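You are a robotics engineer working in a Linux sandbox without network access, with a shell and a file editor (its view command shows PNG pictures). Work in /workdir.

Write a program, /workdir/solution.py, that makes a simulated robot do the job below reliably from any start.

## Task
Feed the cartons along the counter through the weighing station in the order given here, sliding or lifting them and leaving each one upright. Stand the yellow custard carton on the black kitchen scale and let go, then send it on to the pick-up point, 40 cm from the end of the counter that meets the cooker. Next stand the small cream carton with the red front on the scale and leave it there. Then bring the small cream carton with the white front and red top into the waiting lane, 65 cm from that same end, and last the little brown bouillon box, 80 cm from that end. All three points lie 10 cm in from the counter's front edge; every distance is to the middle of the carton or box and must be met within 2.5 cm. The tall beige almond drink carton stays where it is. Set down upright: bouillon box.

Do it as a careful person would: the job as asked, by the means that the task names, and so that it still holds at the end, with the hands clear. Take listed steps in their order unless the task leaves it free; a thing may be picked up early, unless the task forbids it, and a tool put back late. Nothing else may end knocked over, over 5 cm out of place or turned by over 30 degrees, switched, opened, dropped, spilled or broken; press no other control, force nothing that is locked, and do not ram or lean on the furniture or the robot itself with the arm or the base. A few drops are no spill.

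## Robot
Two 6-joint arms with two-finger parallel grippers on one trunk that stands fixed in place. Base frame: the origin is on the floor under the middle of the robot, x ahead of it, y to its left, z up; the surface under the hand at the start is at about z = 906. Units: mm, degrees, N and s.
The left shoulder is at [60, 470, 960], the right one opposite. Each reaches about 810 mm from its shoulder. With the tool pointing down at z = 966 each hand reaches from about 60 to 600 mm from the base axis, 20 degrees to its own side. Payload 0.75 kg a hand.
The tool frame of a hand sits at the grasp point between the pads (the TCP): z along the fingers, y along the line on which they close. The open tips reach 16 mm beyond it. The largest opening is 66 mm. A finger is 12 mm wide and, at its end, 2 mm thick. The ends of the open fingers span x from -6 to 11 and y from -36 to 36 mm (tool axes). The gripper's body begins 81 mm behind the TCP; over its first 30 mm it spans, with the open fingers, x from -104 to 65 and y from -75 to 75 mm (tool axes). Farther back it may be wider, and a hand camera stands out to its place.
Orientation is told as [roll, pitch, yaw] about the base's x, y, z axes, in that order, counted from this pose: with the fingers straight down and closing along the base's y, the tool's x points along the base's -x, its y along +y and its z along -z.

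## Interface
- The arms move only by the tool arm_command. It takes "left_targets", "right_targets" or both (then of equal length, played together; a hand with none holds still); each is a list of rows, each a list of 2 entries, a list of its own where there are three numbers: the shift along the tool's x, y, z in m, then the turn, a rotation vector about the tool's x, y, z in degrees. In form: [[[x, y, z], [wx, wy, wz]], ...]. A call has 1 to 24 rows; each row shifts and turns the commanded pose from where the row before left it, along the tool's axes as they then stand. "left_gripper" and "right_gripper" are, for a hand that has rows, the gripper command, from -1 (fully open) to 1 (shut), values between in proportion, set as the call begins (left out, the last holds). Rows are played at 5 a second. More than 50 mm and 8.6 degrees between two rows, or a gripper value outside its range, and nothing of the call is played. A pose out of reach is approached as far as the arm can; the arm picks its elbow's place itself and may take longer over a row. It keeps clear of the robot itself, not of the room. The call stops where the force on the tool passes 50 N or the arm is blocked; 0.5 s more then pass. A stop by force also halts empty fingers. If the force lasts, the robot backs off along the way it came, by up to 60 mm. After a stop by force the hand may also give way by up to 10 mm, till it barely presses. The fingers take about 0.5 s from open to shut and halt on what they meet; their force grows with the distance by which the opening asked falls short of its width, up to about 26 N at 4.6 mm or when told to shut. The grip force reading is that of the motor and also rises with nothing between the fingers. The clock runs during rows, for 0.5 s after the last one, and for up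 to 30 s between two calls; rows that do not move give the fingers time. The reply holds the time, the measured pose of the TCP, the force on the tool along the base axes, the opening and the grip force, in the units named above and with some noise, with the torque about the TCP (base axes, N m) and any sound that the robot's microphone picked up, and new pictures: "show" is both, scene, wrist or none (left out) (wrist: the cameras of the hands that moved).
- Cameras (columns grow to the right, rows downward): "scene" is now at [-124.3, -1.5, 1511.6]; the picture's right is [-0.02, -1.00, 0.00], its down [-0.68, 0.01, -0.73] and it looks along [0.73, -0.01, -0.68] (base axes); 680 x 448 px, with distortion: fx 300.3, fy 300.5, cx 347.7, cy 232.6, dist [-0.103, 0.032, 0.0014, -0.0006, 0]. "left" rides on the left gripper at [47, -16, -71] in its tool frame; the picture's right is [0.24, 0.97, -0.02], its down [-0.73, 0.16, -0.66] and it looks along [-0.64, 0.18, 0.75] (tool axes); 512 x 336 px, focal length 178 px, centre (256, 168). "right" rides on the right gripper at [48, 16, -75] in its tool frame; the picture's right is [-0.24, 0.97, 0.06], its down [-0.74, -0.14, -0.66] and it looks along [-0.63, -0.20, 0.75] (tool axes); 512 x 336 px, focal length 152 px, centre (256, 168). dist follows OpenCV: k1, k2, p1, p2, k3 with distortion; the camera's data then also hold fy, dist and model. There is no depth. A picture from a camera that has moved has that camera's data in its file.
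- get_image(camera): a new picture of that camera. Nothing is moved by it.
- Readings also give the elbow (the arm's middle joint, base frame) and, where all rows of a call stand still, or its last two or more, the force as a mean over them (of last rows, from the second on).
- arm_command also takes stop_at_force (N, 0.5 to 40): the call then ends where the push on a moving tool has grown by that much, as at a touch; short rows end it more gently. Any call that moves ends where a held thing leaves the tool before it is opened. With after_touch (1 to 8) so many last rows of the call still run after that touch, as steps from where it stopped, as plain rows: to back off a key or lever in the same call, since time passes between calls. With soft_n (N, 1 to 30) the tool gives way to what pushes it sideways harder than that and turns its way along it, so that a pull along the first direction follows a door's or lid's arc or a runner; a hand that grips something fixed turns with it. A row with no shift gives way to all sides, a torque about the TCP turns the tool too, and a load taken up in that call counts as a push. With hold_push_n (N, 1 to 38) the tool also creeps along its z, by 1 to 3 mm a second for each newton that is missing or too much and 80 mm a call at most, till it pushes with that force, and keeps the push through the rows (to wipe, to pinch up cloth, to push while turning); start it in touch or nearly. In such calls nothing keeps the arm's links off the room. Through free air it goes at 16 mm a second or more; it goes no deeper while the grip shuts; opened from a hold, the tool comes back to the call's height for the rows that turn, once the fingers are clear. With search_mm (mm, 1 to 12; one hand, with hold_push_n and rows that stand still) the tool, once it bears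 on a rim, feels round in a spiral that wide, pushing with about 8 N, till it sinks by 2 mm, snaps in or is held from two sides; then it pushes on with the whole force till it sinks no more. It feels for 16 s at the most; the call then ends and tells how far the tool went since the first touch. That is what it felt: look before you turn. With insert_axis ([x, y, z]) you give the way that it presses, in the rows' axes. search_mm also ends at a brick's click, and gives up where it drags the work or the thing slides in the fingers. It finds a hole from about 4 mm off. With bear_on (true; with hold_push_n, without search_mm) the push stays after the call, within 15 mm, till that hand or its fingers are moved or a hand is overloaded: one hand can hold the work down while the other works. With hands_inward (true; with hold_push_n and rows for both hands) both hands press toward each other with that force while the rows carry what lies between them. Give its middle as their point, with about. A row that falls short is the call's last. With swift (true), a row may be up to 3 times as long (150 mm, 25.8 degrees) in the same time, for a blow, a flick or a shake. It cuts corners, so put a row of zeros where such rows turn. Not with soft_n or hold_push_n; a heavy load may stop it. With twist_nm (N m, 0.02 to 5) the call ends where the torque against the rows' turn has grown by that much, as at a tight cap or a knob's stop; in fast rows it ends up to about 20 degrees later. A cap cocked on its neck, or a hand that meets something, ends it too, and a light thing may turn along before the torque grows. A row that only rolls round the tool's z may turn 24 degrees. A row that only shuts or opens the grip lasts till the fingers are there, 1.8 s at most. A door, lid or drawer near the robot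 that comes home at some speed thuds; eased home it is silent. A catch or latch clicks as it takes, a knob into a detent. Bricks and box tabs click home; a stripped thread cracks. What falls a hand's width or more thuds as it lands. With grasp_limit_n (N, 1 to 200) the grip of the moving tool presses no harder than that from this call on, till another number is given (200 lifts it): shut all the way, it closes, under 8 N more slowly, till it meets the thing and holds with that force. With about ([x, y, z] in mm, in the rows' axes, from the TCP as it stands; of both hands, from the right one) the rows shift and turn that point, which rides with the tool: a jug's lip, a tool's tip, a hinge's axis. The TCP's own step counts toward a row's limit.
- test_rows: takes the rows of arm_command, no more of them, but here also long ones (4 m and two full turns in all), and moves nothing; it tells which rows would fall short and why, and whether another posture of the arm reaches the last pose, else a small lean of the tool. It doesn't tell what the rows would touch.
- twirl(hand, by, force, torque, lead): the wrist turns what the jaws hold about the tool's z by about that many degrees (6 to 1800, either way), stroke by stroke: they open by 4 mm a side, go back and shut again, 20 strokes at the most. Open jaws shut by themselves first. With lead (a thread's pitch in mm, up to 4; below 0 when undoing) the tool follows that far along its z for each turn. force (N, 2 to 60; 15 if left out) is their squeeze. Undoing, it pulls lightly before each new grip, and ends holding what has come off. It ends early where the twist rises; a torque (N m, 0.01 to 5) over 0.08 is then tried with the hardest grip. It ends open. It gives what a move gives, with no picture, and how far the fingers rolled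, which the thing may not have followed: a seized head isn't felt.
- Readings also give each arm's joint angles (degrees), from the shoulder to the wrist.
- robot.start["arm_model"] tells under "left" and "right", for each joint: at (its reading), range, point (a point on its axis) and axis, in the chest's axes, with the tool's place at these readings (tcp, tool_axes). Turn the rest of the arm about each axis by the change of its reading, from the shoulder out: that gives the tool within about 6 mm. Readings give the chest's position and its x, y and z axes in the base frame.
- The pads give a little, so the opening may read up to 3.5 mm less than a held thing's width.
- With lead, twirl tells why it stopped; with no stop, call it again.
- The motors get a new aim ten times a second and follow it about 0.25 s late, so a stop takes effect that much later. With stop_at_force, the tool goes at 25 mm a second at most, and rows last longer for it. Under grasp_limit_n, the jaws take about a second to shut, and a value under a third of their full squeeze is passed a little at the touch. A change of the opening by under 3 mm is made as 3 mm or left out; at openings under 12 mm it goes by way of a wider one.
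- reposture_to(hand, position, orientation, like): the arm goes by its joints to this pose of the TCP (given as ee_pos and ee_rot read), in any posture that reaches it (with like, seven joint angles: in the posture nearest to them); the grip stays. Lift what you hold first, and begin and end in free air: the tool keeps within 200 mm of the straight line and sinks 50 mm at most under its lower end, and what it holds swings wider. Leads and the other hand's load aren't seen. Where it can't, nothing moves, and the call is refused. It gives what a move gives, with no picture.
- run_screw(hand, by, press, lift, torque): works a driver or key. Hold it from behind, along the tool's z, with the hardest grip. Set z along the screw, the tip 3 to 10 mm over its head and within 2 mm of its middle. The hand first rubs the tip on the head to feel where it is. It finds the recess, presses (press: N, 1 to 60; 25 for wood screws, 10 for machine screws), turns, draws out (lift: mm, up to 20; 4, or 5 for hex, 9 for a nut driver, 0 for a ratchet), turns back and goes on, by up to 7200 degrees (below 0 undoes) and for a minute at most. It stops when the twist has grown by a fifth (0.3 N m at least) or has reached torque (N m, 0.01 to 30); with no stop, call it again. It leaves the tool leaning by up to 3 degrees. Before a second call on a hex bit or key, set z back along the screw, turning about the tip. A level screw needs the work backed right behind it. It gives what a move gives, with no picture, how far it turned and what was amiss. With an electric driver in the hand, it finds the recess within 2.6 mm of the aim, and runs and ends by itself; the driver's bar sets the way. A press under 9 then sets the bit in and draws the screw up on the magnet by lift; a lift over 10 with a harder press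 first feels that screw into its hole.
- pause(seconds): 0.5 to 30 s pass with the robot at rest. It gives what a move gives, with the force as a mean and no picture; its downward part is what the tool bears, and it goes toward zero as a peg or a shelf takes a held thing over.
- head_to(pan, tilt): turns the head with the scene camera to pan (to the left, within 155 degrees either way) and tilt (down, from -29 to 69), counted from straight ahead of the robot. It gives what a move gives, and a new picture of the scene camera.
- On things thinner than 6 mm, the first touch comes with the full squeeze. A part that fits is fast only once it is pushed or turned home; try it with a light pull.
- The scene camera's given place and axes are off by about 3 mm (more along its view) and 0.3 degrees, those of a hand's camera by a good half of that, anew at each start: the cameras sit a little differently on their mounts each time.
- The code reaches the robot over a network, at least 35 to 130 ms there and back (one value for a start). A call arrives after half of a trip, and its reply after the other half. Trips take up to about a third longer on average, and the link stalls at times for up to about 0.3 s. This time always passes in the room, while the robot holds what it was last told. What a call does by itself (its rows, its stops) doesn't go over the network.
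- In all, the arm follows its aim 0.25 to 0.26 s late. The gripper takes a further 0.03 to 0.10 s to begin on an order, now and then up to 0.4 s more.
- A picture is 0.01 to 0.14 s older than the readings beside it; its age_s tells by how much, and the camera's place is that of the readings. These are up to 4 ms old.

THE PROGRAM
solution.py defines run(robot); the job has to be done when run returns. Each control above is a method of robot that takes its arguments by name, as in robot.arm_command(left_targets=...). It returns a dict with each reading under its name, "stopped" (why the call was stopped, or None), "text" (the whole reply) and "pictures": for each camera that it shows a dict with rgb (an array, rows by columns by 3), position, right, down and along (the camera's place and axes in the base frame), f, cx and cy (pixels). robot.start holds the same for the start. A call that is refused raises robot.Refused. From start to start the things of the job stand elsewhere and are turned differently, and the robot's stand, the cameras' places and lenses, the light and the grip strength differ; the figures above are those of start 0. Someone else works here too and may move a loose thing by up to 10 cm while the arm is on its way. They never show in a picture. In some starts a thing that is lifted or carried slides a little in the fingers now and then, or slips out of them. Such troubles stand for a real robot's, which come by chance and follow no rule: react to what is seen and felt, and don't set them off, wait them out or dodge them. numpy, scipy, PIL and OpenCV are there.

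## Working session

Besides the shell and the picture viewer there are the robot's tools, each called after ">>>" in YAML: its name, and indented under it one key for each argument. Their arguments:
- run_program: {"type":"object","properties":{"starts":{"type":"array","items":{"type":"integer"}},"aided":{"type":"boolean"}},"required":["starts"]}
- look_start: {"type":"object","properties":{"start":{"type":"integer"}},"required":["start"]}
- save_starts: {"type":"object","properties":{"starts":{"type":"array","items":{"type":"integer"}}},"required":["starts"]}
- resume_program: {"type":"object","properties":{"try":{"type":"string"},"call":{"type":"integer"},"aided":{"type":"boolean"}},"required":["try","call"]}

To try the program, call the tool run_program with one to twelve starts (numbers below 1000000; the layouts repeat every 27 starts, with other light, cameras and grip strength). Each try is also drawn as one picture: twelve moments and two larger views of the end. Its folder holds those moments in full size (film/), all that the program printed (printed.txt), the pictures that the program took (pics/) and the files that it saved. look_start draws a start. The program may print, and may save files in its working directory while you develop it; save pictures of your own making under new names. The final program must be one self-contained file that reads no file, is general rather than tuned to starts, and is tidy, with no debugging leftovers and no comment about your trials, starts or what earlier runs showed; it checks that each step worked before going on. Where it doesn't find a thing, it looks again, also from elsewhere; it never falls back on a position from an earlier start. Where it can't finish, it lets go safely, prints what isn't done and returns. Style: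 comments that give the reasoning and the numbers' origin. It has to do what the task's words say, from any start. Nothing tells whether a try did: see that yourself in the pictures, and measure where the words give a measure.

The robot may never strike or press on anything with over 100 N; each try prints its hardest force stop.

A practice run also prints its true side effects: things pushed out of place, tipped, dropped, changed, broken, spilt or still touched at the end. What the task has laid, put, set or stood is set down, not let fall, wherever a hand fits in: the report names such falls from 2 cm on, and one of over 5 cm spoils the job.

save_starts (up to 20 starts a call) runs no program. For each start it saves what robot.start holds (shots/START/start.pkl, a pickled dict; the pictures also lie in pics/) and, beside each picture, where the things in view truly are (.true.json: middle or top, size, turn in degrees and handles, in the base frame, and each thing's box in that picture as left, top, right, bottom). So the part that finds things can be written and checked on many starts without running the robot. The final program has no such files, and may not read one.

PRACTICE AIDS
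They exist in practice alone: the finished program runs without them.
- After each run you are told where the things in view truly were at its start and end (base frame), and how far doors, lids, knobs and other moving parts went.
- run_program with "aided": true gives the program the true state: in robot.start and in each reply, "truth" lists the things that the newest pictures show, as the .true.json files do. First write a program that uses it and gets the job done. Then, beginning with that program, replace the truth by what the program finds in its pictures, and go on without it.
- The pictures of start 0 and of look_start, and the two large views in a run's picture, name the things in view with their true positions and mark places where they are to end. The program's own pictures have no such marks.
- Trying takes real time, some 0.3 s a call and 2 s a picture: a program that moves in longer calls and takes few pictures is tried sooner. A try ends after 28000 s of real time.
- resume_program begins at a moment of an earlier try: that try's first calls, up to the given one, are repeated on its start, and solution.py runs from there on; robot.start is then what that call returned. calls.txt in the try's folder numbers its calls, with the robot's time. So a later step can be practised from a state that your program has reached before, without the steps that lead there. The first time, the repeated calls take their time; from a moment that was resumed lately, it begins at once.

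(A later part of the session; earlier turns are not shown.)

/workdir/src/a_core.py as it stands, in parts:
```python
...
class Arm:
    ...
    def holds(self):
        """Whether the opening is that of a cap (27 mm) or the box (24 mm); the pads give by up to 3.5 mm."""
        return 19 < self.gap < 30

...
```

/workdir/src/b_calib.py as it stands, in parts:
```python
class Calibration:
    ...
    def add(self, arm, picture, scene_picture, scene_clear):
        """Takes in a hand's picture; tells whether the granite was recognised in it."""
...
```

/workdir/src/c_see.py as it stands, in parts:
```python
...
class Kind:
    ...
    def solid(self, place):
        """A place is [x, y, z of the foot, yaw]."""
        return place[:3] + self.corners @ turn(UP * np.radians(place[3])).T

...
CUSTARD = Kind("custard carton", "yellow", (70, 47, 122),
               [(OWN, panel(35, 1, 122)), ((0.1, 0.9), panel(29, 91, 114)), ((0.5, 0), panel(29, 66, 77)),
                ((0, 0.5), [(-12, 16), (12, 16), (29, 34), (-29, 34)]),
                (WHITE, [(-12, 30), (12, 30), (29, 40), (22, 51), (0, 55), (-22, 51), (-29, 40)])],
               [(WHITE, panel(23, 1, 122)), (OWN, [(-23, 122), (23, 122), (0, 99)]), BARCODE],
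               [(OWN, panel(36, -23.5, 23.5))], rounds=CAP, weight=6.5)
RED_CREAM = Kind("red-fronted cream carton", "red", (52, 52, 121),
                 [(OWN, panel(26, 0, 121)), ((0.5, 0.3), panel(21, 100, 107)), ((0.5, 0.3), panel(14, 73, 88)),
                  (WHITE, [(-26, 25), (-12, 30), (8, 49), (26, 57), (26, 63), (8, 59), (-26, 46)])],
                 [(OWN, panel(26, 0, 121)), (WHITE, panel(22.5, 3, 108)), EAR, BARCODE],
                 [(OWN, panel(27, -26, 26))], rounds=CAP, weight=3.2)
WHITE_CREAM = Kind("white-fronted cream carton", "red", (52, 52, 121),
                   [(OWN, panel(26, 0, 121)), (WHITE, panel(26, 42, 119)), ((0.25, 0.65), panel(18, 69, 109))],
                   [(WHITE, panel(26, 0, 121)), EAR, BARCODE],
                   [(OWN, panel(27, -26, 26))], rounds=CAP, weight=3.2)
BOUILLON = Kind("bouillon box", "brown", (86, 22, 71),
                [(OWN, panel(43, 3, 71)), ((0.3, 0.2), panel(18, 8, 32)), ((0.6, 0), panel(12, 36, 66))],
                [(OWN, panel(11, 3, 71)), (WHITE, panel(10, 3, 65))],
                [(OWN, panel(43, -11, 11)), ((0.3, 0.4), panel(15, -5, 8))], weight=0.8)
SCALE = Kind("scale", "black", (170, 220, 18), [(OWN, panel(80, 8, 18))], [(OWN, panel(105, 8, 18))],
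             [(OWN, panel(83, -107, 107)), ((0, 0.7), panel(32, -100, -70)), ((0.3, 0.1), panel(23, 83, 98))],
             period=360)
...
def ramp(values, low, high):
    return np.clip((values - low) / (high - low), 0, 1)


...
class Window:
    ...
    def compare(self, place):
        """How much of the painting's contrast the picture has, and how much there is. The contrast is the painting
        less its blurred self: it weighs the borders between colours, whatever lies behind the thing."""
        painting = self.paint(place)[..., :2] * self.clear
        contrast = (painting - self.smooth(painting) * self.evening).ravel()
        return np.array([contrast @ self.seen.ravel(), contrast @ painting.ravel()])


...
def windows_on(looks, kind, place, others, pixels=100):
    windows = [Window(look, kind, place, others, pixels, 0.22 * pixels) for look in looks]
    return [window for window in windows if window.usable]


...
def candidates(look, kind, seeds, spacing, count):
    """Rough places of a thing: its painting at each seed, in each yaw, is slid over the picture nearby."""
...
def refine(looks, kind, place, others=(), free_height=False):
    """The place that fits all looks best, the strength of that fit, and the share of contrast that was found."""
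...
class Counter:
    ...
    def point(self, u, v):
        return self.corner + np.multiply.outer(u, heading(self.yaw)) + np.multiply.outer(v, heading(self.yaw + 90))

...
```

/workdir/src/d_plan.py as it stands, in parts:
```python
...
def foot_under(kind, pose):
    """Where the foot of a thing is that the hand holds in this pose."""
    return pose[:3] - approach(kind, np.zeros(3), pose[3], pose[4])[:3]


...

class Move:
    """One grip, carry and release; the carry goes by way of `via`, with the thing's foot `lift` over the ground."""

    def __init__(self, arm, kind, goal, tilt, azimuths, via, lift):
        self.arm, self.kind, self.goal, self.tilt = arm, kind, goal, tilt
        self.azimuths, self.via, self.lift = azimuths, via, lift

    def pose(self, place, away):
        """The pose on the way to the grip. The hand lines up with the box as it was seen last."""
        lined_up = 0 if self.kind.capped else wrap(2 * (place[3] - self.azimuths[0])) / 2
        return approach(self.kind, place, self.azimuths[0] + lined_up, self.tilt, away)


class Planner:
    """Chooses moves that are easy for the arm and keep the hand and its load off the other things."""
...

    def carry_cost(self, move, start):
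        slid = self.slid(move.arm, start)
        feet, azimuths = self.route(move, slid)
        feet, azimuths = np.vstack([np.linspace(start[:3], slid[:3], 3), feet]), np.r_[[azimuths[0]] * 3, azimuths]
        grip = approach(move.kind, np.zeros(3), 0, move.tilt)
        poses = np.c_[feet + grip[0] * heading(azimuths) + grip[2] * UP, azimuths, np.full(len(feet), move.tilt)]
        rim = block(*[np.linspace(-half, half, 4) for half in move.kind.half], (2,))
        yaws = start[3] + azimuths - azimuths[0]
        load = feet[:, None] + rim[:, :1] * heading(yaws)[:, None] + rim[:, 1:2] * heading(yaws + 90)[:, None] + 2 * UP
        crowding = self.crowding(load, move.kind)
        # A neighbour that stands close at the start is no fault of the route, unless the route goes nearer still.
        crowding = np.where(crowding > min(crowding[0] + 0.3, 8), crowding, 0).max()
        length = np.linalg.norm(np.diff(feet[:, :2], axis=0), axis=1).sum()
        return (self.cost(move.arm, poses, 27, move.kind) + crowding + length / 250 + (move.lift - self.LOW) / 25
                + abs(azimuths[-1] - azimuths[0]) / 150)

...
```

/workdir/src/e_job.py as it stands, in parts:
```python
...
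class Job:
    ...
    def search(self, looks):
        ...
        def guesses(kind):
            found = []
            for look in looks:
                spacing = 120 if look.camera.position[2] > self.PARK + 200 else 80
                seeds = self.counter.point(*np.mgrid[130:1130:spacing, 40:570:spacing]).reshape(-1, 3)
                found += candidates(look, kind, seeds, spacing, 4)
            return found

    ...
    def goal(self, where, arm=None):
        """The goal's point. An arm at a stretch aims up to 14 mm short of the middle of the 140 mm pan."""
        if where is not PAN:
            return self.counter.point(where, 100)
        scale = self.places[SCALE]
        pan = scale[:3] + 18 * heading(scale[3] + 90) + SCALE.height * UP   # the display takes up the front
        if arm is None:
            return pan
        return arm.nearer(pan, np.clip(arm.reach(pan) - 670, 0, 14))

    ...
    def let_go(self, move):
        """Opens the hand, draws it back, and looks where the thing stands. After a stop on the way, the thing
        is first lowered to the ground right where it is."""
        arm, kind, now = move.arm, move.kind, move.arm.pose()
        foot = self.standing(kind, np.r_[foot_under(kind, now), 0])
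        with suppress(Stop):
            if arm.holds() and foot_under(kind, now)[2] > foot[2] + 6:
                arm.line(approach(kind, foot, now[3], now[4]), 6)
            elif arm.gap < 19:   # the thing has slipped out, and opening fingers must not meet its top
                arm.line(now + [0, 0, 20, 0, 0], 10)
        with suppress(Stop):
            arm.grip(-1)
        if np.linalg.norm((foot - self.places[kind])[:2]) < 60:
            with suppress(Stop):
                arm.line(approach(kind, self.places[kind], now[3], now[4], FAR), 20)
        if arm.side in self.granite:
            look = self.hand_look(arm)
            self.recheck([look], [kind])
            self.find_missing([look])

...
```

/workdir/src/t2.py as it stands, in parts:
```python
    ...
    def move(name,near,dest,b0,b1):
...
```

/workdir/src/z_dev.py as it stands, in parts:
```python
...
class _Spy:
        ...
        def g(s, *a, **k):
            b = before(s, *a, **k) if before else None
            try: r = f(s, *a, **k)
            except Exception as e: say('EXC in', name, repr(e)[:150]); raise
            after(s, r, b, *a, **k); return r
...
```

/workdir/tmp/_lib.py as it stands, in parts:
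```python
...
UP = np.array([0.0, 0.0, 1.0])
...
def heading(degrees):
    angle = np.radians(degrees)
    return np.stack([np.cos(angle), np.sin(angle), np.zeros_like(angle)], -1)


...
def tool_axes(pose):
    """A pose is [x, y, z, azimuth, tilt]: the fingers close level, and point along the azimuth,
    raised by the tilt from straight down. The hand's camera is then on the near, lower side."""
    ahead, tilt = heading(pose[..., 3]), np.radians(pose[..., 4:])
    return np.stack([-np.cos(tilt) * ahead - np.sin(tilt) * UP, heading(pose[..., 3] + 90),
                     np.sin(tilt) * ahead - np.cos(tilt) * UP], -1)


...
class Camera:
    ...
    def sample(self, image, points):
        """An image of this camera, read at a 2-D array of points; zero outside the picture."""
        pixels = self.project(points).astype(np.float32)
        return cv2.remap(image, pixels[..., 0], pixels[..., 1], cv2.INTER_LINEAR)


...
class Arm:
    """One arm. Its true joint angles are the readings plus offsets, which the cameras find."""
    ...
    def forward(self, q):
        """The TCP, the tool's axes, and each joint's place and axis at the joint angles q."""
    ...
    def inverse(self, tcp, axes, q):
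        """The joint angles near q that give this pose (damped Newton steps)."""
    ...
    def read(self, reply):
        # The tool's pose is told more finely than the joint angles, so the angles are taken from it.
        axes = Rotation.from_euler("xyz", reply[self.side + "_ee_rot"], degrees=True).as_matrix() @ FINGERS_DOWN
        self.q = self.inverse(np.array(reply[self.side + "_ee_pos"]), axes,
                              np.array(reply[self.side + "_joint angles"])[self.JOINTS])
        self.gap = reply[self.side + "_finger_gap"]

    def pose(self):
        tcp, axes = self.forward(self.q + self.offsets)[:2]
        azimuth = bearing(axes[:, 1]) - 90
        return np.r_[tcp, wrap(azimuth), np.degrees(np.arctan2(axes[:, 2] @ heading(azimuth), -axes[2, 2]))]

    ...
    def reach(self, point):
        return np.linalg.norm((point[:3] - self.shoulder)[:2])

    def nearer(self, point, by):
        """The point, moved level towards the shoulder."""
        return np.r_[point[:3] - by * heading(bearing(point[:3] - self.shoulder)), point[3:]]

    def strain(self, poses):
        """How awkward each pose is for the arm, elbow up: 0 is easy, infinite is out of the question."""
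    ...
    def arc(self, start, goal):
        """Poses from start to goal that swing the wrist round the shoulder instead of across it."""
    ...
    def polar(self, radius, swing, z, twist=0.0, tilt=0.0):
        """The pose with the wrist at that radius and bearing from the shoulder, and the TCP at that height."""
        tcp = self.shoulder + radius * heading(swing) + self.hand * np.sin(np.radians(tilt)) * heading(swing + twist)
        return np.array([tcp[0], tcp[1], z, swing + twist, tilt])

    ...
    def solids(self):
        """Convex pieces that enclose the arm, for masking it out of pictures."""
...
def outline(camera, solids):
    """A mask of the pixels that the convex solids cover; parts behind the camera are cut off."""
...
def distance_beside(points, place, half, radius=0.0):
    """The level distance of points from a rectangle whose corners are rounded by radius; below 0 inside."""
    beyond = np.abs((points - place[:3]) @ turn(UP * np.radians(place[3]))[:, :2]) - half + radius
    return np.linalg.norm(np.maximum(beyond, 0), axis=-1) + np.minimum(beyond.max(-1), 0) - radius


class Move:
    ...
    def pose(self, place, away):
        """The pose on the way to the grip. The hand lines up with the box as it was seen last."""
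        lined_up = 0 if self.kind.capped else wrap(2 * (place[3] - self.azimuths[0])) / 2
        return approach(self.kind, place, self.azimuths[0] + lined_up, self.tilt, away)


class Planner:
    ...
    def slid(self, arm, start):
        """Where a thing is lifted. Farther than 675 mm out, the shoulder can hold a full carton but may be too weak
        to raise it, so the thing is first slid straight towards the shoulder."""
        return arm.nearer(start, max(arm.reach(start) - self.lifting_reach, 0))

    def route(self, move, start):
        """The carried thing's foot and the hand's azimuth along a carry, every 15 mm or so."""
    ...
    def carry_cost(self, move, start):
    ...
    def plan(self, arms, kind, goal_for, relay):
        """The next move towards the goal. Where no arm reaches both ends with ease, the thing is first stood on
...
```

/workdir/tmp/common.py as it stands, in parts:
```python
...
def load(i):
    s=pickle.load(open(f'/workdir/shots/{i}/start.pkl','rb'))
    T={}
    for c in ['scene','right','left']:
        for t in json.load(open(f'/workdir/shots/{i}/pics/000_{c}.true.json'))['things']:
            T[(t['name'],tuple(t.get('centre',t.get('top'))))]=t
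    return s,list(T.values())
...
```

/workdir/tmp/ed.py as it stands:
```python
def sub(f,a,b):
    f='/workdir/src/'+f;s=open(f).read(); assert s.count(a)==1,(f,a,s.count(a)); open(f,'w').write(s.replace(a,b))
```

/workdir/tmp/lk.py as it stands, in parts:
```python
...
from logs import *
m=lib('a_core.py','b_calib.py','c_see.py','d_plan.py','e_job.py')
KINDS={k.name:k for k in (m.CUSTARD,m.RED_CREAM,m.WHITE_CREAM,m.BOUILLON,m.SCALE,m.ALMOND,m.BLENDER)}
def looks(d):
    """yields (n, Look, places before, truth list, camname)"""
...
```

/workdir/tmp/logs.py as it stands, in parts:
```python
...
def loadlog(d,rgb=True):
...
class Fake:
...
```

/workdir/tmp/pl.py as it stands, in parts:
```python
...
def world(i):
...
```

```bash
cd /workdir/tmp && python3 - <<'E'
from ed import sub
sub('e_job.py','''            if arm.holds() and foot_under(kind, now)[2] > foot[2] + 6:''','''            if arm.load and arm.holds() and foot_under(kind, now)[2] > foot[2] + 6:''')
E
cd .. && python3 tmp/s2.py runs/021_start42 44 46 right | grep -v lag | cut -c1-190; cat > src/y_shift.py <<'E'


# ---- development only: wrong beliefs stand in for things that someone has moved
_done = set()
def _once(key):
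    if key in _done: return False
    _done.add(key); print('shift', key); return True
_plan = Planner.plan
def _p(s, arms, kind, *a, **k):
    if kind is CUSTARD and _once('custard before far'): s.places[kind] = s.places[kind] + [-90, 20, 0, 0]
    if kind is BOUILLON and _once('box before far'): s.places[kind] = s.places[kind] + [60, -70, 0, 20]
    return _plan(s, arms, kind, *a, **k)
Planner.plan = _p
_pick = Job.pick
def _k(s, move, far):
    if move.kind is RED_CREAM and _once('red before near'): s.places[move.kind] = s.places[move.kind] + [-50, 60, 0, 0]
    if move.kind is WHITE_CREAM and _once('white after near'):
        f = move.pose; move.pose = lambda p, away: f(p + ([-70, 20, 0, 0] if away < 0.1 else [0] * 4), away)
        r = _pick(s, move, far); s.places[move.kind] = s.places[move.kind] + [-70, 20, 0, 0]; return r
    return _pick(s, move, far)
Job.pick = _k
_clear = Job.still_clear
def _c(s, held, planned):
    if held is RED_CREAM and _once('scale before lift'): s.places[SCALE] = planned[SCALE] = planned[SCALE] + [20, 90, 0, 0]
    return _clear(s, held, planned)
Job.still_clear = _c
E
./build.sh a_core.py b_calib.py c_see.py d_plan.py e_job.py y_shift.py z_dev.py
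```

```text
44 arm [ 569.5  -40.6 1068.5] reach 666 [  6.8 -68.5  16.7] q [ 46.2  28.5  71.9 -59.8  23.9  68.6] F [18.8 20.2 -3. ] 24.7 32.0 
45 arm [ 568.7  -40.1 1098.3] reach 666 [  8.6 -70.1  14.4] q [ 46.5  27.3  69.1 -57.1  26.   65.5] F [-3.4 -2.9 -1.6] 0.0 25.4 stopped in row 5 (right hand): the held thing left the tool;
46 arm [ 567.1  -42.9 1110.7] reach 663 [ 10.8 -71.2  11.8] q [ 46.6  26.3  69.2 -58.3  26.3  66.9] F [14.5 15.5 -0.4] 65.8 0.0 
```

>>> run_program:
  starts: [0,34]
  aided: true

```text
start 0: the program ran to its end; ended at 330 s after 154 calls; force stops 0; side effects: none; picture: runs/022_start0/film.png
truly, at the start (base frame, mm): custard carton middle [501.0, -180.0, 972.0], turned -93.0 degrees; kitchen scale pan top [598.0, -10.0, 923.0], turned -94.0 degrees; counter worktop top [573.0, -10.0, 906.0], turned -90.0 degrees; light cream carton middle [506.0, -311.0, 972.0], turned -34.0 degrees; light cream carton middle [479.0, -391.0, 972.0], turned -8.0 degrees; bouillon box middle [397.0, -451.0, 941.0], turned -90.0 degrees; lid middle [479.0, -391.0, 1036.0], turned -8.0 degrees; lid middle [506.0, -311.0, 1036.0], turned -34.0 degrees; saucepan lid middle [412.0, 700.0, 1041.0], turned 0.0 degrees; lid middle [501.0, -180.0, 1036.0], turned -93.0 degrees; saucepan middle [496.0, 700.0, 974.0], turned 0.0 degrees; blender speed dial middle [625.0, -361.0, 990.0], turned to 0.0 degrees (shut 0.0, open 120.0); cooker oven dial middle [249.0, 619.0, 828.0], turned to 0.0 degrees (shut 0.0, open 260.0); blender jug middle [688.0, -434.0, 1158.0], turned -124.0 degrees; blender lid middle [702.0, -413.0, 1268.0], turned -124.0 degrees; wooden spatula middle [699.0, 417.0, 1063.0], turned 159.0 degrees
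truly, at the end (base frame, mm): custard carton middle [363.0, 130.0, 972.0], turned -71.0 degrees; counter worktop top [573.0, -10.0, 906.0], turned -90.0 degrees; light cream carton middle [588.0, -21.0, 990.0], turned 17.0 degrees; light cream carton middle [364.0, -118.0, 972.0], turned 31.0 degrees; bouillon box middle [362.0, -269.0, 941.0], turned -116.0 degrees; mug middle [76.0, -820.0, 953.0], turned -25.0 degrees; saucepan lid middle [412.0, 700.0, 1041.0], turned 0.0 degrees; sponge middle [-127.0, -732.0, 922.0]; saucepan middle [496.0, 700.0, 974.0], turned 0.0 degrees; cooker oven dial middle [249.0, 619.0, 828.0], turned to 0.0 degrees (shut 0.0, open 260.0); kettle lid middle [13.0, -1022.0, 1120.0], turned to -0.0 degrees (shut 0.0, open 82.0); kettle switch middle [-39.0, -925.0, 943.0], turned to 0.0 degrees (shut 0.0, open 14.0); cooker front right knob middle [248.0, 735.0, 828.0], turned to 0.0 degrees (shut 0.0, open 160.0); kettle middle [-15.0, -1022.0, 1019.0], turned -180.0 degrees; cooker back right knob middle [248.0, 852.0, 828.0], turned to 0.0 degrees (shut 0.0, open 160.0); kettle base middle [17.0, -1022.0, 917.0], turned -180.0 degrees
truly, parts that move: blender speed dial turns from 0 (shut) to 120 (open) degrees: 0 at the start, 0 to 0 on the way, 0 at the end; cooker oven dial turns from 0 (shut) to 260 (open) degrees: 0 at the start, 0 to 0 on the way, 0 at the end; cooker front right knob turns from 0 (shut) to 160 (open) degrees: 0 at the start, 0 to 0 on the way, 0 at the end; cooker back right knob turns from 0 (shut) to 160 (open) degrees: 0 at the start, 0 to 0 on the way, 0 at the end; microwave door turns from 0 (shut) to 100 (open) degrees: 0 at the start, 0 to 0 on the way, 0 at the end; kitchen scale tare button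 slides from 0 (shut) to 2 (open) mm: -0 at the start, -0 to -0 on the way, -0 at the end; top counter drawer slides from 0 (shut) to 475 (open) mm: 0 at the start, 0 to 0 on the way, 0 at the end; kettle lid turns from 0 (shut) to 82 (open) degrees: -0 at the start, -0 to -0 on the way, -0 at the end
shift custard before far
shift red before near
shift scale before lift
shift white after near
shift box before far

start 34: the program ran to its end; ended at 322 s after 154 calls; force stops 0; side effects: none; picture: runs/022_start34/film.png
truly, at the start (base frame, mm): custard carton middle [511.0, -484.0, 982.0], turned -89.0 degrees; kitchen scale pan top [581.0, -295.0, 933.0], turned -79.0 degrees; counter worktop top [563.0, -354.0, 915.0], turned -94.0 degrees; light cream carton middle [506.0, -622.0, 982.0], turned -170.0 degrees; light cream carton middle [469.0, -697.0, 982.0], turned 48.0 degrees; bouillon box middle [313.0, -737.0, 951.0], turned -94.0 degrees; saucepan lid middle [450.0, 364.0, 1050.0], turned -4.0 degrees; saucepan middle [533.0, 359.0, 984.0], turned -4.0 degrees; cooker back right knob middle [296.0, 527.0, 838.0], turned to 0.0 degrees (shut 0.0, open 160.0); cooker front right knob middle [289.0, 411.0, 838.0], turned to 0.0 degrees (shut 0.0, open 160.0); lid middle [469.0, -697.0, 1046.0], turned 48.0 degrees; cooker back left knob middle [304.0, 643.0, 838.0], turned to 0.0 degrees (shut 0.0, open 160.0); cooker oven dial middle [282.0, 295.0, 838.0], turned to 0.0 degrees (shut 0.0, open 260.0); lid middle [506.0, -622.0, 1046.0], turned -170.0 degrees; cooker front left knob middle [311.0, 759.0, 838.0], turned to 0.0 degrees (shut 0.0, open 160.0)
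truly, at the end (base frame, mm): custard carton middle [360.0, -203.0, 982.0], turned -46.0 degrees; kitchen scale pan top [581.0, -295.0, 933.0], turned -79.0 degrees; counter worktop top [563.0, -354.0, 915.0], turned -94.0 degrees; light cream carton middle [586.0, -287.0, 1000.0], turned -118.0 degrees; light cream carton middle [346.0, -449.0, 982.0], turned 80.0 degrees; bouillon box middle [335.0, -597.0, 951.0], turned -68.0 degrees; cooker back left knob middle [304.0, 643.0, 838.0], turned to 0.0 degrees (shut 0.0, open 160.0); cooker back right knob middle [296.0, 527.0, 838.0], turned to 0.0 degrees (shut 0.0, open 160.0); saucepan lid middle [450.0, 364.0, 1050.0], turned -4.0 degrees; lid middle [346.0, -449.0, 1046.0], turned 80.0 degrees; cooker front left knob middle [311.0, 759.0, 838.0], turned to 0.0 degrees (shut 0.0, open 160.0); cooker front right knob middle [289.0, 411.0, 838.0], turned to 0.0 degrees (shut 0.0, open 160.0); saucepan middle [533.0, 359.0, 984.0], turned -4.0 degrees
truly, parts that move: cooker back right knob turns from 0 (shut) to 160 (open) degrees: 0 at the start, 0 to 0 on the way, 0 at the end; cooker front right knob turns from 0 (shut) to 160 (open) degrees: 0 at the start, 0 to 0 on the way, 0 at the end; cooker back left knob turns from 0 (shut) to 160 (open) degrees: 0 at the start, 0 to 0 on the way, 0 at the end; cooker oven dial turns from 0 (shut) to 260 (open) degrees: 0 at the start, 0 to 0 on the way, 0 at the end; cooker front left knob turns from 0 (shut) to 160 (open) degrees: 0 at the start, 0 to 0 on the way, 0 at the end; blender speed dial turns from 0 (shut) to 120 (open) degrees: 0 at the start, 0 to 0 on the way, 0 at the end; kitchen scale tare button slides from 0 (shut) to 2 (open) mm: -0 at the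 start, -0 to -0 on the way, -0 at the end; top counter drawer slides from 0 (shut) to 475 (open) mm: 0 at the start, 0 to 0 on the way, 0 at the end
shift custard before far
shift red before near
shift scale before lift
shift white after near
shift box before far
```

```bash
cd /workdir && python3 tmp/sc.py 022; python3 tmp/mv.py 022; grep -h -e PLAN -e LOST -e search -e 'pick F' -e EXC runs/022_start34/trace.txt | sed 's/sca\[.*\] \([0-9]*s\)$/... \1/' | cut -c1-110; grep -h -e PLAN -e LOST -e search -e 'pick F' -e EXC runs/022_start0/trace.txt | sed 's/sca\[.*\] \([0-9]*s\)$/... \1/' | cut -c1-70
```

```text
022_start0       calls 155 stops 0 cus [3, -2] red [11, -10] whi [1, -1] bou [2, -3] tilts [0, 0, 0, 0]
022_start34      calls 155 stops 0 cus [7, -5] red [-8, 4] whi [3, -2] bou [1, -2] tilts [0, 0, 0, 0]
  4 search 1 ... 8s
 15 search 5 ... 71s
 16 search 1 ... 2s
 19 search 1 ... 2s
 22 search 2 ... 4s
 22 PLAN custa right tilt 42 az [ 1. 18.] via [570 248] goal [482 323  18] lift 14.0 0s
 25   recheck cus LOST
 25 search 2 ... 2s
 25 PLAN custa right tilt 42 az [-1. 18.] via [578 293] goal [482 323  18] lift 14.0 0s
 42 PLAN custa right tilt 42 az [18. 41.] via [441 211] goal [400 100   0] lift 14.0 0s
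 61 PLAN red-f right tilt 35 az [-33.  18.] via [645 295] goal [482 323  18] lift 14.0 0s
 66  pick False gap 66.0 5 0.08 [ 9.   1.7  2.5 25.7]
 69   recheck red LOST
 69 search 1 ... 1s
 69 PLAN red-f right tilt 42 az [-33.  18.] via [645 294] goal [482 323  18] lift 14.0 0s
 79   recheck sca LOST
 82 search 1 whi[887 236   0  48] ble[925 416   0   3] alm[713 486   0  91] bou[941  85   0  87] cus[401  98  
 84 search 1 whi[887 236   0  48] ble[925 416   0   3] alm[713 486   0  91] bou[941  85   0  87] cus[401  98  
 84 PLAN red-f right tilt 42 az [-33.  19.] via [641 293] goal [474 321  18] lift 14.0 0s
102 PLAN white right tilt 35 az [-28.   4.] via [769 168] goal [650 100   0] lift 14.0 0s
111  pick False gap 0.0 39 0.73 [ 0.2 -0.9 -1.3  0.1]
115 PLAN white right tilt 35 az [-28.   4.] via [769 167] goal [650 100   0] lift 14.0 0s
133 PLAN bouil right tilt 10 az [287. 312.] via [904 124] goal [800 100   0] lift 14.0 0s
136   recheck bou LOST
136 search 2 whi[650  98   0  80] ble[925 416   0   3] alm[713 486   0  91] cus[401  98   0 133] red[474 322  
136 PLAN bouil right tilt 0 az [267. 292.] via [869  92] goal [800 100   0] lift 14.0 0s
  4 search 1 ... 8s
 15 search 4 ... 71s
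 16 PLAN custa right tilt 65 az [19. 40.] via [645 195] goal [553 324 
 19   recheck cus LOST
 19 search 2 ... 2s
 19 PLAN custa right tilt 65 az [11. 40.] via [633 279] goal [553 324 
 37 PLAN custa right tilt 65 az [48. 41.] via [477 212] goal [400 100 
 56 PLAN red-f right tilt 65 az [-26.  40.] via [699 282] goal [553 32
 61  pick False gap 65.9 16 0.27 [ 15.2 -12.7  16.1  41.2]
 64 PLAN red-f right tilt 65 az [-26.  40.] via [699 282] goal [553 32
 74   recheck sca LOST
 77 search 1 red[844 239   0 145] whi[924 212   0  -8] bou[984 131   0
 80 search 1 red[844 239   0 145] whi[924 212   0  -8] bou[984 131   0
 80 PLAN red-f right tilt 70 az [-26.  25.] via [699 281] goal [554 32
100 PLAN white right tilt 42 az [10. 49.] via [787 156] goal [650 100 
108  pick False gap 0.0 42 0.8 [ 0.4 -0.6 -0.4  0.7]
112 PLAN white right tilt 42 az [10. 49.] via [787 157] goal [650 100 
130 PLAN bouil right tilt 0 az [289. 314.] via [927 146] goal [800 100
133   recheck bou LOST
133 search 2 red[554 323  18 195] whi[652  98   0  32] ble[949 441   0
133 PLAN bouil right tilt 0 az [90. 65.] via [892 115] goal [800 100  
```

```bash
cd /workdir/tmp && cat > q8.py <<'E'
from lk import *
import multiprocessing as mp,time
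def job(d):
    V=looks(d);out=[];k=m.BOUILLON
    ref=[x for x in V if x['n']>45][0]['places'][k]
    for v in V:
        if v['n']>42 : continue
        C=v['counter'];look=v['look'];P=v['places'] if len(v['places'])>3 else [x for x in V if len(x['places'])>3][0]['places']
        oth=[a.solid(b) for a,b in P.items() if a not in(k,m.SCALE,m.BLENDER)]
        W=m.windows_on([look],k,ref,oth)
        if not W or W[0].compare(ref)[1]<900: continue
        a=m.refine([look],k,ref,oth);sp=120 if v['cam']=='scene' else 80;row=[]
        seeds=C.point(*np.mgrid[130:1130:sp,40:570:sp]).reshape(-1,3)
        G=m.candidates(look,k,seeds,sp,8)
        for g in(G[:4],G,[c for x in G[:4] for c in m.candidates(look,k,[x[:3]],50,2)]):
            F=sorted([m.refine([look],k,x,oth) for x in g],key=lambda f:-f[1])
            row.append(int(np.linalg.norm((F[0][0]-ref)[:2])) if F and F[0][1]>12 and F[0][2]>.36 else -1)
        out.append((os.path.basename(d),v['n'],v['cam'],round(a[1]),float(round(a[2],2)),row))
    return out
R=sum(mp.Pool(2).map(job,sorted(glob.glob('/workdir/runs/02[012]*'))),[])
for cam in('scene','right'):
    A=np.array([r[5] for r in R if r[2]==cam]);print(cam,len(A),((A>=0)&(A<12)).sum(0),(A>=12).sum(0))
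for r in R:
    if not all(0<=x<12 for x in r[5]): print(r)
E
time python3 q8.py
```

```text
scene 71 [67 67 66] [4 4 5]
right 33 [18 20 19] [4 4 4]
('020_start28', 5, 'scene', 23, 0.55, [13, 13, 13])
('020_start28', 16, 'right', 16, 0.44, [-1, -1, -1])
('020_start32', 4, 'scene', 28, 0.65, [21, 21, 20])
('020_start33', 4, 'scene', 12, 0.28, [19, 19, 19])
('020_start34', 7, 'right', 26, 0.49, [2, 2, -1])
('020_start36', 4, 'scene', 23, 0.66, [23, 23, 23])
('020_start36', 7, 'right', 32, 0.55, [39, 39, -1])
('020_start45', 8, 'right', 27, 0.6, [-1, 1, 0])
('020_start45', 16, 'right', 22, 0.43, [-1, 4, -1])
('021_start42', 5, 'scene', 26, 0.64, [11, 11, 12])
('021_start42', 14, 'right', 27, 0.7, [-1, -1, 2])
('021_start42', 16, 'right', 19, 0.36, [-1, -1, -1])
('021_start43', 8, 'right', 17, 0.54, [34, 34, 34])
('021_start43', 16, 'right', 10, 0.32, [-1, -1, -1])
('021_start46', 21, 'right', 30, 0.54, [-1, -1, 0])
('021_start48', 7, 'right', 22, 0.44, [6, 6, 26])
('021_start51', 14, 'right', 25, 0.52, [164, 246, 22])
('021_start52', 7, 'right', 22, 0.52, [24, 24, 24])
('022_start0', 15, 'right', 20, 0.46, [-1, -1, -1])
('022_start0', 18, 'right', 17, 0.47, [-1, -1, -1])
('022_start34', 7, 'right', 26, 0.5, [-1, -1, -1])
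('022_start34', 24, 'right', 23, 0.5, [-1, -1, -1])
real	2m32.703s
user	4m28.252s
sys	0m2.452s
```

```bash
cd /workdir/tmp && cat > q9.py <<'E'
from lk import *
res={}
runs=('020_start34','021_start46','021_start48','021_start52','020_start30','020_start36','021_start39')
for d in runs:
    d='/workdir/runs/'+d;L=loadlog(d);V=looks(d);v=[x for x in V if x['cam']=='scene'][1];C=v['counter'];cam=v['look'].camera
    a=m.Arm(Fake(L),'right')
    if d.endswith('34'): print(np.array(L[0][2]['arm_model']['right']['range']),a.shoulder)
    pts=C.point(*np.mgrid[800:1080:10,10:300:10]);q0=a.q.copy();p0=a.pose()
    for key in [(200,-90,1180),(280,-90,1180),(350,-90,1180),(280,-110,1180),(350,-110,1180),(300,-130,1180),(350,-130,1180),(400,-130,1180),(300,-150,1180),(400,-150,1180)]:
        q=q0
        for p in a.arc(p0,a.polar(*key)): q=a.inverse(p[:3],m.tool_axes(p),q)
        a.q=q;h=m.outline(cam,a.solids()).astype(np.float32)
        res.setdefault(key,[]).append(round(100*float(np.maximum(cam.sample(h,pts),cam.sample(h,pts+70*m.UP)).mean())))
        if d.endswith('39'): print(key,res[key],a.pose()[:3],a.forward(q)[2][2],q)
E
python3 q9.py
```

```text
[[-175.  175.]
 [-104.   70.]
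 [   0.    0.]
 [   2.  178.]
 [-175.  175.]
 [-105.  126.]
 [-175.  175.]] [  59.9 -470.1  959.8]
(200, -90, 1180) [59, 60, 20, 49, 6, 16, 1] [  60.  -669.9 1180. ] [  60.  -396.3 1256.9] [-90.  -25.1  91.    0.  114.2  -0. ]
(280, -90, 1180) [24, 24, 2, 18, 0, 3, 0] [  60.  -749.9 1180. ] [  60.  -472.5 1265.9] [-90.  -10.7  78.4   0.  112.4  -0. ]
(350, -90, 1180) [12, 13, 0, 10, 0, 1, 0] [  60.  -819.9 1180. ] [  60.  -546.7 1256.1] [-90.    3.3  62.3   0.  114.4  -0. ]
(280, -110, 1180) [23, 23, 2, 18, 0, 3, 0] [ -35.8 -733.  1180. ] [  59.1 -472.3 1265.9] [-110.   -10.7   78.4    0.   112.4   -0. ]
(350, -110, 1180) [7, 8, 0, 6, 0, 0, 0] [ -59.7 -798.8 1180. ] [  33.8 -542.1 1256.1] [-110.     3.3   62.3    0.   114.4   -0. ]
(300, -130, 1180) [16, 17, 0, 13, 0, 1, 0] [-132.8 -699.7 1180. ] [  45.3 -487.5 1265. ] [-130.    -6.9   74.4    0.   112.5   -0. ]
(350, -130, 1180) [4, 5, 0, 3, 0, 0, 0] [-165. -738. 1180.] [  10.7 -528.7 1256.1] [-130.     3.3   62.3    0.   114.4   -0. ]
(400, -130, 1180) [0, 0, 0, 0, 0, 0, 0] [-197.1 -776.3 1180. ] [ -29.1 -576.1 1232.7] [-130.    15.7   44.9    0.   119.4   -0. ]
(300, -150, 1180) [15, 16, 0, 12, 0, 1, 0] [-199.8 -619.9 1180. ] [  40.2 -481.4 1265. ] [-150.    -6.9   74.4    0.   112.5   -0. ]
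(400, -150, 1180) [0, 0, 0, 0, 0, 0, 0] [-286.4 -669.9 1180. ] [ -60.  -539.2 1232.7] [-150.    15.7   44.9    0.   119.4   -0. ]
```

```bash
cd /workdir/tmp && cat > q10.py <<'E'
from lk import *
for d in ('020_start34','021_start46','021_start48','021_start52','020_start30','020_start36','021_start39','020_start17'):
    d='/workdir/runs/'+d;L=loadlog(d);V=looks(d);v=[x for x in V if x['cam']=='scene'][1];C=v['counter'];cam=v['look'].camera
    a=m.Arm(Fake(L),'right')
    pts=C.point(*np.mgrid[800:1080:10,10:300:10]);q0=a.q.copy();p0=a.pose();row=[];allh=1
    for pose in [a.polar(200,-90,1180)]+[np.r_[C.point(u,-60)+240*m.UP,C.yaw+90,15] for u in(850,600,1000,400)]+[a.polar(200,b,1180) for b in(0,30,50)]:
        q=q0
        for p in a.arc(p0,pose): q=a.inverse(p[:3],m.tool_axes(p),q)
        a.q=q;h=m.outline(cam,a.solids()).astype(np.float32)
        hid=np.maximum(cam.sample(h,pts),cam.sample(h,pts+70*m.UP));ok=a.strain(pose)<4
        if ok and len(row)<5: allh=np.minimum(allh,hid)
        row.append(round(100*float(hid.mean())) if ok else None)
    print(d[-7:],row,round(100*float(allh.mean())))
E
python3 q10.py
```

```text
start34 [59, 35, 71, 20, 98, 22, 28, 51] 2
start46 [60, 29, 59, 23, 99, 19, 24, 46] 4
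start48 [20, 1, 72, 2, 100, 20, 48, 72] 0
start52 [49, 16, 63, 23, 100, 12, 24, 43] 5
start30 [6, 0, 62, None, 100, 39, 75, 94] 0
start36 [16, None, 67, 8, None, 4, 21, 48] 4
start39 [1, 31, 91, None, None, 0, 4, 17] 1
start17 [0, 16, 79, 0, None, 0, 9, 29] 0
```

```bash
cd /workdir/tmp && python3 - <<'E'
s=open('q8.py').read()
s=s.replace("if v['n']>42 : continue","if v['n']>42 or v['n']<9 or v['cam']=='scene': continue")
a=s.index("        seeds=");b=s.index("            F=sorted")
s=s[:a]+"        for sp in(80,55,40):\n            g=m.candidates(look,k,C.point(*np.mgrid[130:1130:sp,40:570:sp]).reshape(-1,3),sp,4)\n"+s[b:]
s=s.replace("for cam in('scene','right')","for cam in('right',)")
open('q11.py','w').write(s)
E
time python3 q11.py
```

```text
right 16 [ 6 13 13] [1 1 1]
('020_start28', 16, 'right', 16, 0.44, [-1, 3, 41])
('020_start45', 16, 'right', 22, 0.43, [-1, 4, 4])
('021_start42', 14, 'right', 27, 0.7, [-1, 2, 2])
('021_start42', 16, 'right', 19, 0.36, [-1, -1, 3])
('021_start43', 16, 'right', 10, 0.32, [-1, -1, -1])
('021_start46', 21, 'right', 30, 0.54, [-1, 0, -1])
('021_start51', 14, 'right', 25, 0.52, [164, 3, 6])
('022_start0', 15, 'right', 20, 0.46, [-1, 69, 11])
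('022_start0', 18, 'right', 17, 0.47, [-1, 0, 3])
('022_start34', 24, 'right', 23, 0.5, [-1, 3, 3])
real	1m46.573s
user	3m7.346s
sys	0m1.435s
```

```bash
cd /workdir/tmp && sed -i 's/self.PARK + 200 else 80/self.PARK + 200 else 55/' ../src/e_job.py && cat > q12.py <<'E'
from lk import *
import multiprocessing as mp,time
def job(d):
    V=looks(d)
    first=[x for x in V if x['n']>17 and len(x['places'])>=5][0]['places']
    i=[k for k,x in enumerate(V) if x['cam']=='scene'][1];sc=V[i]
    hands=[x['look'] for x in V[:i] if x['cam']=='right'];out=[]
    oth=[first[m.CUSTARD].solid(0) if 0 else m.CUSTARD.solid(first[m.CUSTARD])]
    for L in([sc['look']],[sc['look']]+hands):
        S=np.array([[max(m.refine(L,k,first[at]+[0,0,0,y],oth)[1] for y in(0,90)) for at in m.CREAMS] for k in m.CREAMS])
        out.append(f'{S.ravel().round().astype(int)} {S[0,0]+S[1,1]-S[0,1]-S[1,0]:.0f}')
    return os.path.basename(d)[9:]+' '+' | '.join(out)
print('\n'.join(mp.Pool(2).map(job,sorted(glob.glob('/workdir/runs/02[01]*')))))
E
time python3 q12.py
```

```text
17 [27 16 19 27] 19 | [46 29 38 52] 31
28 [24  9 17 21] 19 | [50 22 30 52] 50
30 [19 16 14 28] 17 | [36 17 27 38] 30
32 [21 15 16 28] 18 | [34 29 22 58] 41
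33 [24 16 18 24] 13 | [57 32 42 52] 35
34 [23 13 14 25] 21 | [50 23 27 49] 48
36 [21 13 15 27] 20 | [46 28 31 60] 48
45 [21 12 13 23] 18 | [40 29 23 53] 40
38 [22 16 16 30] 20 | [38 24 24 48] 38
39 [23 17 16 29] 18 | [51 37 36 50] 29
42 [27 12 16 26] 25 | [51 26 25 61] 60
43 [24 19 13 29] 20 | [48 39 25 64] 48
46 [23 11 13 23] 22 | [40 22 19 45] 44
48 [22 17 17 30] 18 | [47 27 35 48] 34
50 [23 19 11 29] 22 | [51 37 25 62] 52
51 [25 14 11 27] 26 | [51 22 26 53] 56
52 [26 21 13 28] 19 | [53 38 27 51] 39
real	0m27.123s
user	0m48.618s
sys	0m1.376s
```

```bash
cd /workdir/tmp && cat pl.py; cat common.py | head -30
```

```text
import sys,time;sys.path.insert(0,'/workdir/tmp')
from logs import *
from common import load
m=lib('a_core.py','b_calib.py','c_see.py','d_plan.py')
def world(i):
    s,T=load(i);g=lambda n:[t for t in T if t['name']==n];w=g('counter worktop')
    class Rb: start=s
    A=[m.Arm(Rb,x) for x in('left','right')];c=m.Camera(s['pictures']['scene']);hid=m.outline(c,A[0].solids()+A[1].solids())
    Z=g('kitchen scale pan')[0]['top'][2]-17.7
    F=m.Counter(np.array(w[0]['top'])-543*m.heading(w[0]['yaw'])-308*m.heading(w[0]['yaw']+90),w[0]['yaw']) if w else m.find_counter(c,hid,Z)
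    F.corner[2]=Z
    cr=sorted(g('light cream carton'),key=lambda t:F.measure(np.array(t['centre']))[0]);pl=lambda t:np.r_[t['centre'][:2],Z,t['yaw']];t=g('kitchen scale pan')[0]
    P={m.CUSTARD:pl(g('custard carton')[0]),m.RED_CREAM:pl(cr[0]),m.WHITE_CREAM:pl(cr[1]),m.BOUILLON:pl(g('bouillon box')[0]),m.SCALE:np.r_[np.array(t['top'])-18*m.heading(t['yaw']+90)-17.7*m.UP,t['yaw']]}
    if g('blender lid'): P[m.BLENDER]=pl(g('blender lid')[0])
    return A,F,P,np.array(t['top'])
if __name__=='__main__':
  for i in map(int,sys.argv[1:]) if sys.argv[1:] else range(27):
    A,F,P,pan=world(i);pl=m.Planner(F,P);out=f'{i}:';t0=time.time();fees={A[1]:0,A[0]:1.5}
    onpan=lambda a:pan-np.clip(np.linalg.norm((pan-a.shoulder)[:2])-650,0,12)*m.heading(m.bearing(pan-a.shoulder))
    for k,gf in((m.CUSTARD,onpan),(m.CUSTARD,lambda a:F.point(400,100)),(m.RED_CREAM,onpan),(m.WHITE_CREAM,lambda a:F.point(650,100)),(m.BOUILLON,lambda a:F.point(800,100))):
        for leg in range(3):
            try: mv=pl.plan(fees,k,gf,leg==0)
            except m.Trouble as e: out+=' FAIL';break
            a=mv.arm;fees[a]=0;ends=np.array([m.approach(k,f,az,mv.tilt,0) for f,az in zip((P[k],mv.goal),mv.azimuths)]);ends[:,2]+=10
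            span=np.linalg.norm(ends[:,:3]-a.hand*m.tool_axes(ends)[...,2]-a.shoulder,axis=1).max()
            out+=f" {a.side[0]}{mv.tilt} s{span:.0f} c{pl.carry_cost(mv,P[k]):.1f}"+('' if np.allclose(mv.via,(P[k][:3]+mv.goal)/2) else 'V')+('H' if mv.lift>50 else '')
            P[k]=np.r_[mv.goal,P[k][3]+mv.azimuths[1]-mv.azimuths[0]]
            if np.allclose(mv.goal,gf(a)): break
        out+=' |'
    print(out,f'{time.time()-t0:.1f}s')
import json,pickle,numpy as np,cv2,glob,os
from scipy.spatial.transform import Rotation as Ro
np.set_printoptions(precision=2,suppress=True,linewidth=200)
R0=np.diag([-1.,1,-1])
def load(i):
    s=pickle.load(open(f'/workdir/shots/{i}/start.pkl','rb'))
    T={}
    for c in ['scene','right','left']:
        for t in json.load(open(f'/workdir/shots/{i}/pics/000_{c}.true.json'))['things']:
            T[(t['name'],tuple(t.get('centre',t.get('top'))))]=t
    return s,list(T.values())
def proj(p,X):
    X=np.asarray(X,float)
    R=np.array([p['right'],p['down'],p['along']])
    c=(X-np.asarray(p['position']))@R.T
    x=c[...,0]/c[...,2];y=c[...,1]/c[...,2]
    if 'dist' in p:
        k1,k2,p1,p2,k3=p['dist'];r=x*x+y*y;g=1+r*(k1+r*(k2+r*k3))
        x,y=x*g+2*p1*x*y+p2*(r+2*x*x),y*g+p1*(r+2*y*y)+2*p2*x*y
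    return np.stack([p['f']*x+p['cx'],p.get('fy',p['f'])*y+p['cy']],-1)
```

```bash
cd /workdir/tmp && cat > pl2.py <<'E'
from pl import *
import multiprocessing as mp
def job(i):
    A,F,P,pan=world(i);pl=m.Planner(F,P);out=f'{i:2d}:';t0=time.process_time();fees={A[1]:0,A[0]:1.5};tot=np.zeros(2)
    onpan=lambda a:a.nearer(pan,np.clip(a.reach(pan)-670,0,14));S=P[m.SCALE];tare=pan+55*m.heading(S[3])-104*m.heading(S[3]+90)
    for k,gf in((m.CUSTARD,onpan),(m.CUSTARD,lambda a:F.point(400,100)),(m.RED_CREAM,onpan),(m.WHITE_CREAM,lambda a:F.point(650,100)),(m.BOUILLON,lambda a:F.point(800,100))):
        for leg in range(4):
            try: mv=pl.plan(fees,k,gf,True)
            except m.Trouble as e: out+=' FAIL';break
            a=mv.arm;fees[a]=0;feet,az=pl.route(mv,pl.slid(a,P[k]))
            t=np.linspace(0,len(feet)-1,300);f=np.stack([np.interp(t,range(len(feet)),feet[:,j]) for j in range(3)],-1);yaw=P[k][3]+np.interp(t,range(len(feet)),az-az[0])
            ds=np.linalg.norm(np.diff(f[:,:2],axis=0),axis=1).mean()
            b=m.distance_beside(f,S,m.SCALE.half);edge=((b>0)&(b<k.half.mean()*1.2)).sum()*ds
            tb=sum(m.distance_beside(tare,np.r_[p,y],k.half)<12 for p,y in zip(f,yaw))*ds;tot+=edge,tb
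            out+=f" {a.side[0]}{mv.tilt} c{pl.carry_cost(mv,P[k]):.1f}"+(f' e{edge:.0f}' if edge else '')+(f' T{tb:.0f}' if tb else '')+('' if np.allclose(mv.via,(P[k][:3]+mv.goal)/2) else 'V')+('H' if mv.lift>50 else '')
            P[k]=np.r_[mv.goal,P[k][3]+mv.azimuths[1]-mv.azimuths[0]]
            if np.allclose(mv.goal,gf(a)): break
        out+=' |'
    return out+f' {time.process_time()-t0:.0f}s',tot
R=mp.Pool(2).map(job,range(27),1)
if len(sys.argv)>1: print('\n'.join(r[0] for r in R))
print(np.mean([r[1] for r in R],0),sum(r[1][1]>0 for r in R),sum('FAIL' in r[0] for r in R),sum(r[0].count(' c') for r in R))
E
python3 pl2.py
```

```text
[108.79  30.28] 10 0 142
```

```bash
cd /workdir/tmp && python3 - <<'E'
from ed import sub
sub('d_plan.py','''class Move:
''','''def on_scale(scale, right, back):
    """A point on the top of the scale that has this place, counted from its middle."""
    return scale[:3] + right * heading(scale[3]) + back * heading(scale[3] + 90) + SCALE.height * UP


class Move:
''')
sub('d_plan.py','''    def carry_cost(self, move, start):
''','''    def hazard(self, kind, feet):
        """The share of a route on which a slip would tip the thing off the scale's edge or onto its tare button."""
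        scale, radius = self.places[SCALE], np.linalg.norm(kind.half)
        beside = distance_beside(feet, scale, SCALE.half)
        from_button = np.linalg.norm((feet - on_scale(scale, 55, -86))[:, :2], axis=1) - 12
        return (ramp(beside, -10, 5) * ramp(beside, radius, radius - 15) + ramp(from_button, radius + 8, radius - 7)).mean()

    def carry_cost(self, move, start):
''')
sub('d_plan.py','''        length = np.linalg.norm(np.diff(feet[:, :2], axis=0), axis=1).sum()
''','''        length = np.linalg.norm(np.diff(feet[:, :2], axis=0), axis=1).sum() * (1 + 4 * self.hazard(move.kind, feet[3:]))
''')
sub('e_job.py','''        scale = self.places[SCALE]
        pan = scale[:3] + 18 * heading(scale[3] + 90) + SCALE.height * UP   # the display takes up the front
''','''        pan = on_scale(self.places[SCALE], 0, 18)   # the display takes up the front
''')
E
python3 pl2.py v
```

```text
 0: r65 c2.3 e37V | r65 c2.5 e41 | r65 c2.9 e31V | r42 c1.4 | r0 c1.5 | 6s
 1: r65 c2.2 e37V | r65 c2.3 e35V | r65 c2.7 e31V | r50 c1.3 | r0 c1.0 | 6s
 2: r70 c3.4V l70 c6.2 e35V | l70 c5.9 e36 | r60 c1.3 l70 c7.4 e37 T67V | r42 c1.3 | r50 c1.7 | 48s
 3: r60 c1.6 e37 | r60 c1.8 e37V | r60 c1.9 e32 | r42 c1.1 | r20 c1.0 | 3s
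 4: l70 c3.3 e35V | l50 c1.5 e37 | r42 c0.6 l60 c1.6 e43V | r42 c1.2 | r0 c1.2 | 16s
 5: r65 c1.7 e36 | r65 c1.9 e37V | r65 c2.3 e31V | r42 c1.5 | r0 c1.7 | 4s
 6: r60 c2.1 e42V | r60 c1.8 e38 | r60 c2.6 e36 | r42 c1.3 | r0 c1.2 | 5s
 7: r42 c1.5 e37V | r42 c1.7 e39V | r35 c2.0 e34V | r35 c1.4 | r0 c0.9 | 3s
 8: r42 c1.2 e36 | r42 c1.7 e37V | r42 c1.8 e31 | r35 c1.0 | r0 c0.8 | 3s
 9: r50 c1.4 e37 | r50 c1.8 e39 | r50 c1.7 e31 | r42 c1.7 | r0 c1.4 | 3s
10: r70 c3.3 e35 | r70 c3.9 e38V | r70 c3.9 e31V | r42 c1.6 | r0 c1.5 | 5s
11: r65 c1.6 e35 | r60 c1.8 e36 | r65 c2.1 e31V | r42 c1.2 | r0 c1.3 | 5s
12: r55 c1.6 e36 | r60 c1.6 e36V | r55 c2.1 e32 | r42 c1.5 | r10 c1.6 | 3s
13: r50 c0.9V l65 c1.7 e36V | l65 c1.6 e35 | r42 c0.9 l65 c3.1 e31 T87V | r42 c1.1 | r0 c0.8 | 26s
14: r50 c1.5 e36 | r50 c1.6 e37V | r50 c1.9 e32V | r35 c1.0 | r0 c0.8 | 3s
15: r65 c2.2 e37 | r70 c1.8 e37 | r65 c2.6 e32 | r42 c1.1 | r0 c1.0 | 5s
16: r60 c1.5 e36 | r60 c1.6 e38 | r60 c2.3 e31V | r42 c1.1 | r10 c0.9 | 4s
17: r50 c1.0 l70 c1.7 e36V | l65 c1.8 e35V | r42 c1.0 l65 c3.9 e36 T77V | r42 c1.1 | r0 c1.1 | 12s
18: r70 c4.0 e36 | l60 c2.0 e36V | r70 c4.4 e31V | r50 c1.2 | r0 c0.9 | 13s
19: r42 c1.7 e40V | r42 c1.7 e37V | r42 c1.9 e36V | r42 c1.3 | r0 c1.1 | 3s
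20: r70 c4.6 e36 | r70 c5.6 e36V | r70 c5.2 e31 | r42 c1.6 | r0 c1.6 | 12s
21: r42 c1.3 e36 | r42 c1.4 e35 | r42 c1.8 e32 | r42 c1.1 | r0 c0.9 | 2s
22: r70 c4.0 e36 | r70 c4.2 e35V | r70 c4.5 e31 | r42 c1.2 | r20 c1.3 | 5s
23: r60 c1.8 e37V | r60 c1.8 e36V | r60 c2.2 e33V | r42 c1.5 | r10 c1.5 | 3s
24: r65 c1.9 e37 | r65 c2.1 e37V | r70 c2.1 e31V | r42 c1.6 | r0 c1.5 | 4s
25: r42 c1.5 e37 | r42 c1.7 e35 | r42 c2.0 e31 | r42 c1.5 | r0 c1.0 | 3s
26: r70 c3.3 e36 | r70 c3.9 e35V | r70 c4.2 e31 | r42 c1.5 | r10 c1.2 | 5s
[105.7    8.53] 3 0 142
```

```bash
cd /workdir/tmp && cat > q13.py <<'E'
from lk import *
N=0
for d in sorted(sum([glob.glob(f'/workdir/runs/{p}*') for p in sys.argv[1:]],[])):
    if not os.path.exists(d+'/log.pkl'): continue
    L=pickle.load(open(d+'/log.pkl','rb'));n=-1;g=None;P=None;N+=1
    for name,kw,r in L:
        if name=='note':
            if kw=='look': P=r['places']
            continue
        n+=1
        for s in('left','right'):
            if kw.get(s+'_gripper')==1: g=(s,np.array(r[s+'_ee_pos']),r['time'],n)
        if r.get('stopped') and 'left the tool' in r['stopped']:
            p=np.array(r[g[0]+'_ee_pos'])
            print(os.path.basename(d),n,'calls',n-g[3],'dist %.0f dz %.0f'%(np.linalg.norm((p-g[1])[:2]),(p-g[1])[2]),'beside scale %.0f'%m.distance_beside(p,P['scale'],m.SCALE.half),'gap',r[g[0]+'_finger_gap'])
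print(N)
E
python3 q13.py 010 011 012 019 020 021 022
```

```text
012_start14 33 calls 5 dist 55 dz 49 beside scale 67 gap 0.0
012_start14 81 calls 2 dist 2 dz 19 beside scale 206 gap 0.0
019_start10 28 calls 3 dist 36 dz 50 beside scale 45 gap 0.0
019_start10 57 calls 2 dist 32 dz 29 beside scale -44 gap 0.0
019_start17 73 calls 1 dist 4 dz 34 beside scale 37 gap 0.0
019_start2 30 calls 4 dist 110 dz 50 beside scale 62 gap 0.0
020_start17 140 calls 3 dist 57 dz 41 beside scale 30 gap 0.0
021_start42 45 calls 2 dist 20 dz 30 beside scale -48 gap 0.0
021_start42 94 calls 2 dist 95 dz 19 beside scale 235 gap 0.0
021_start43 27 calls 1 dist 4 dz 34 beside scale 73 gap 0.0
021_start51 84 calls 2 dist 70 dz 18 beside scale 297 gap 0.0
33
```

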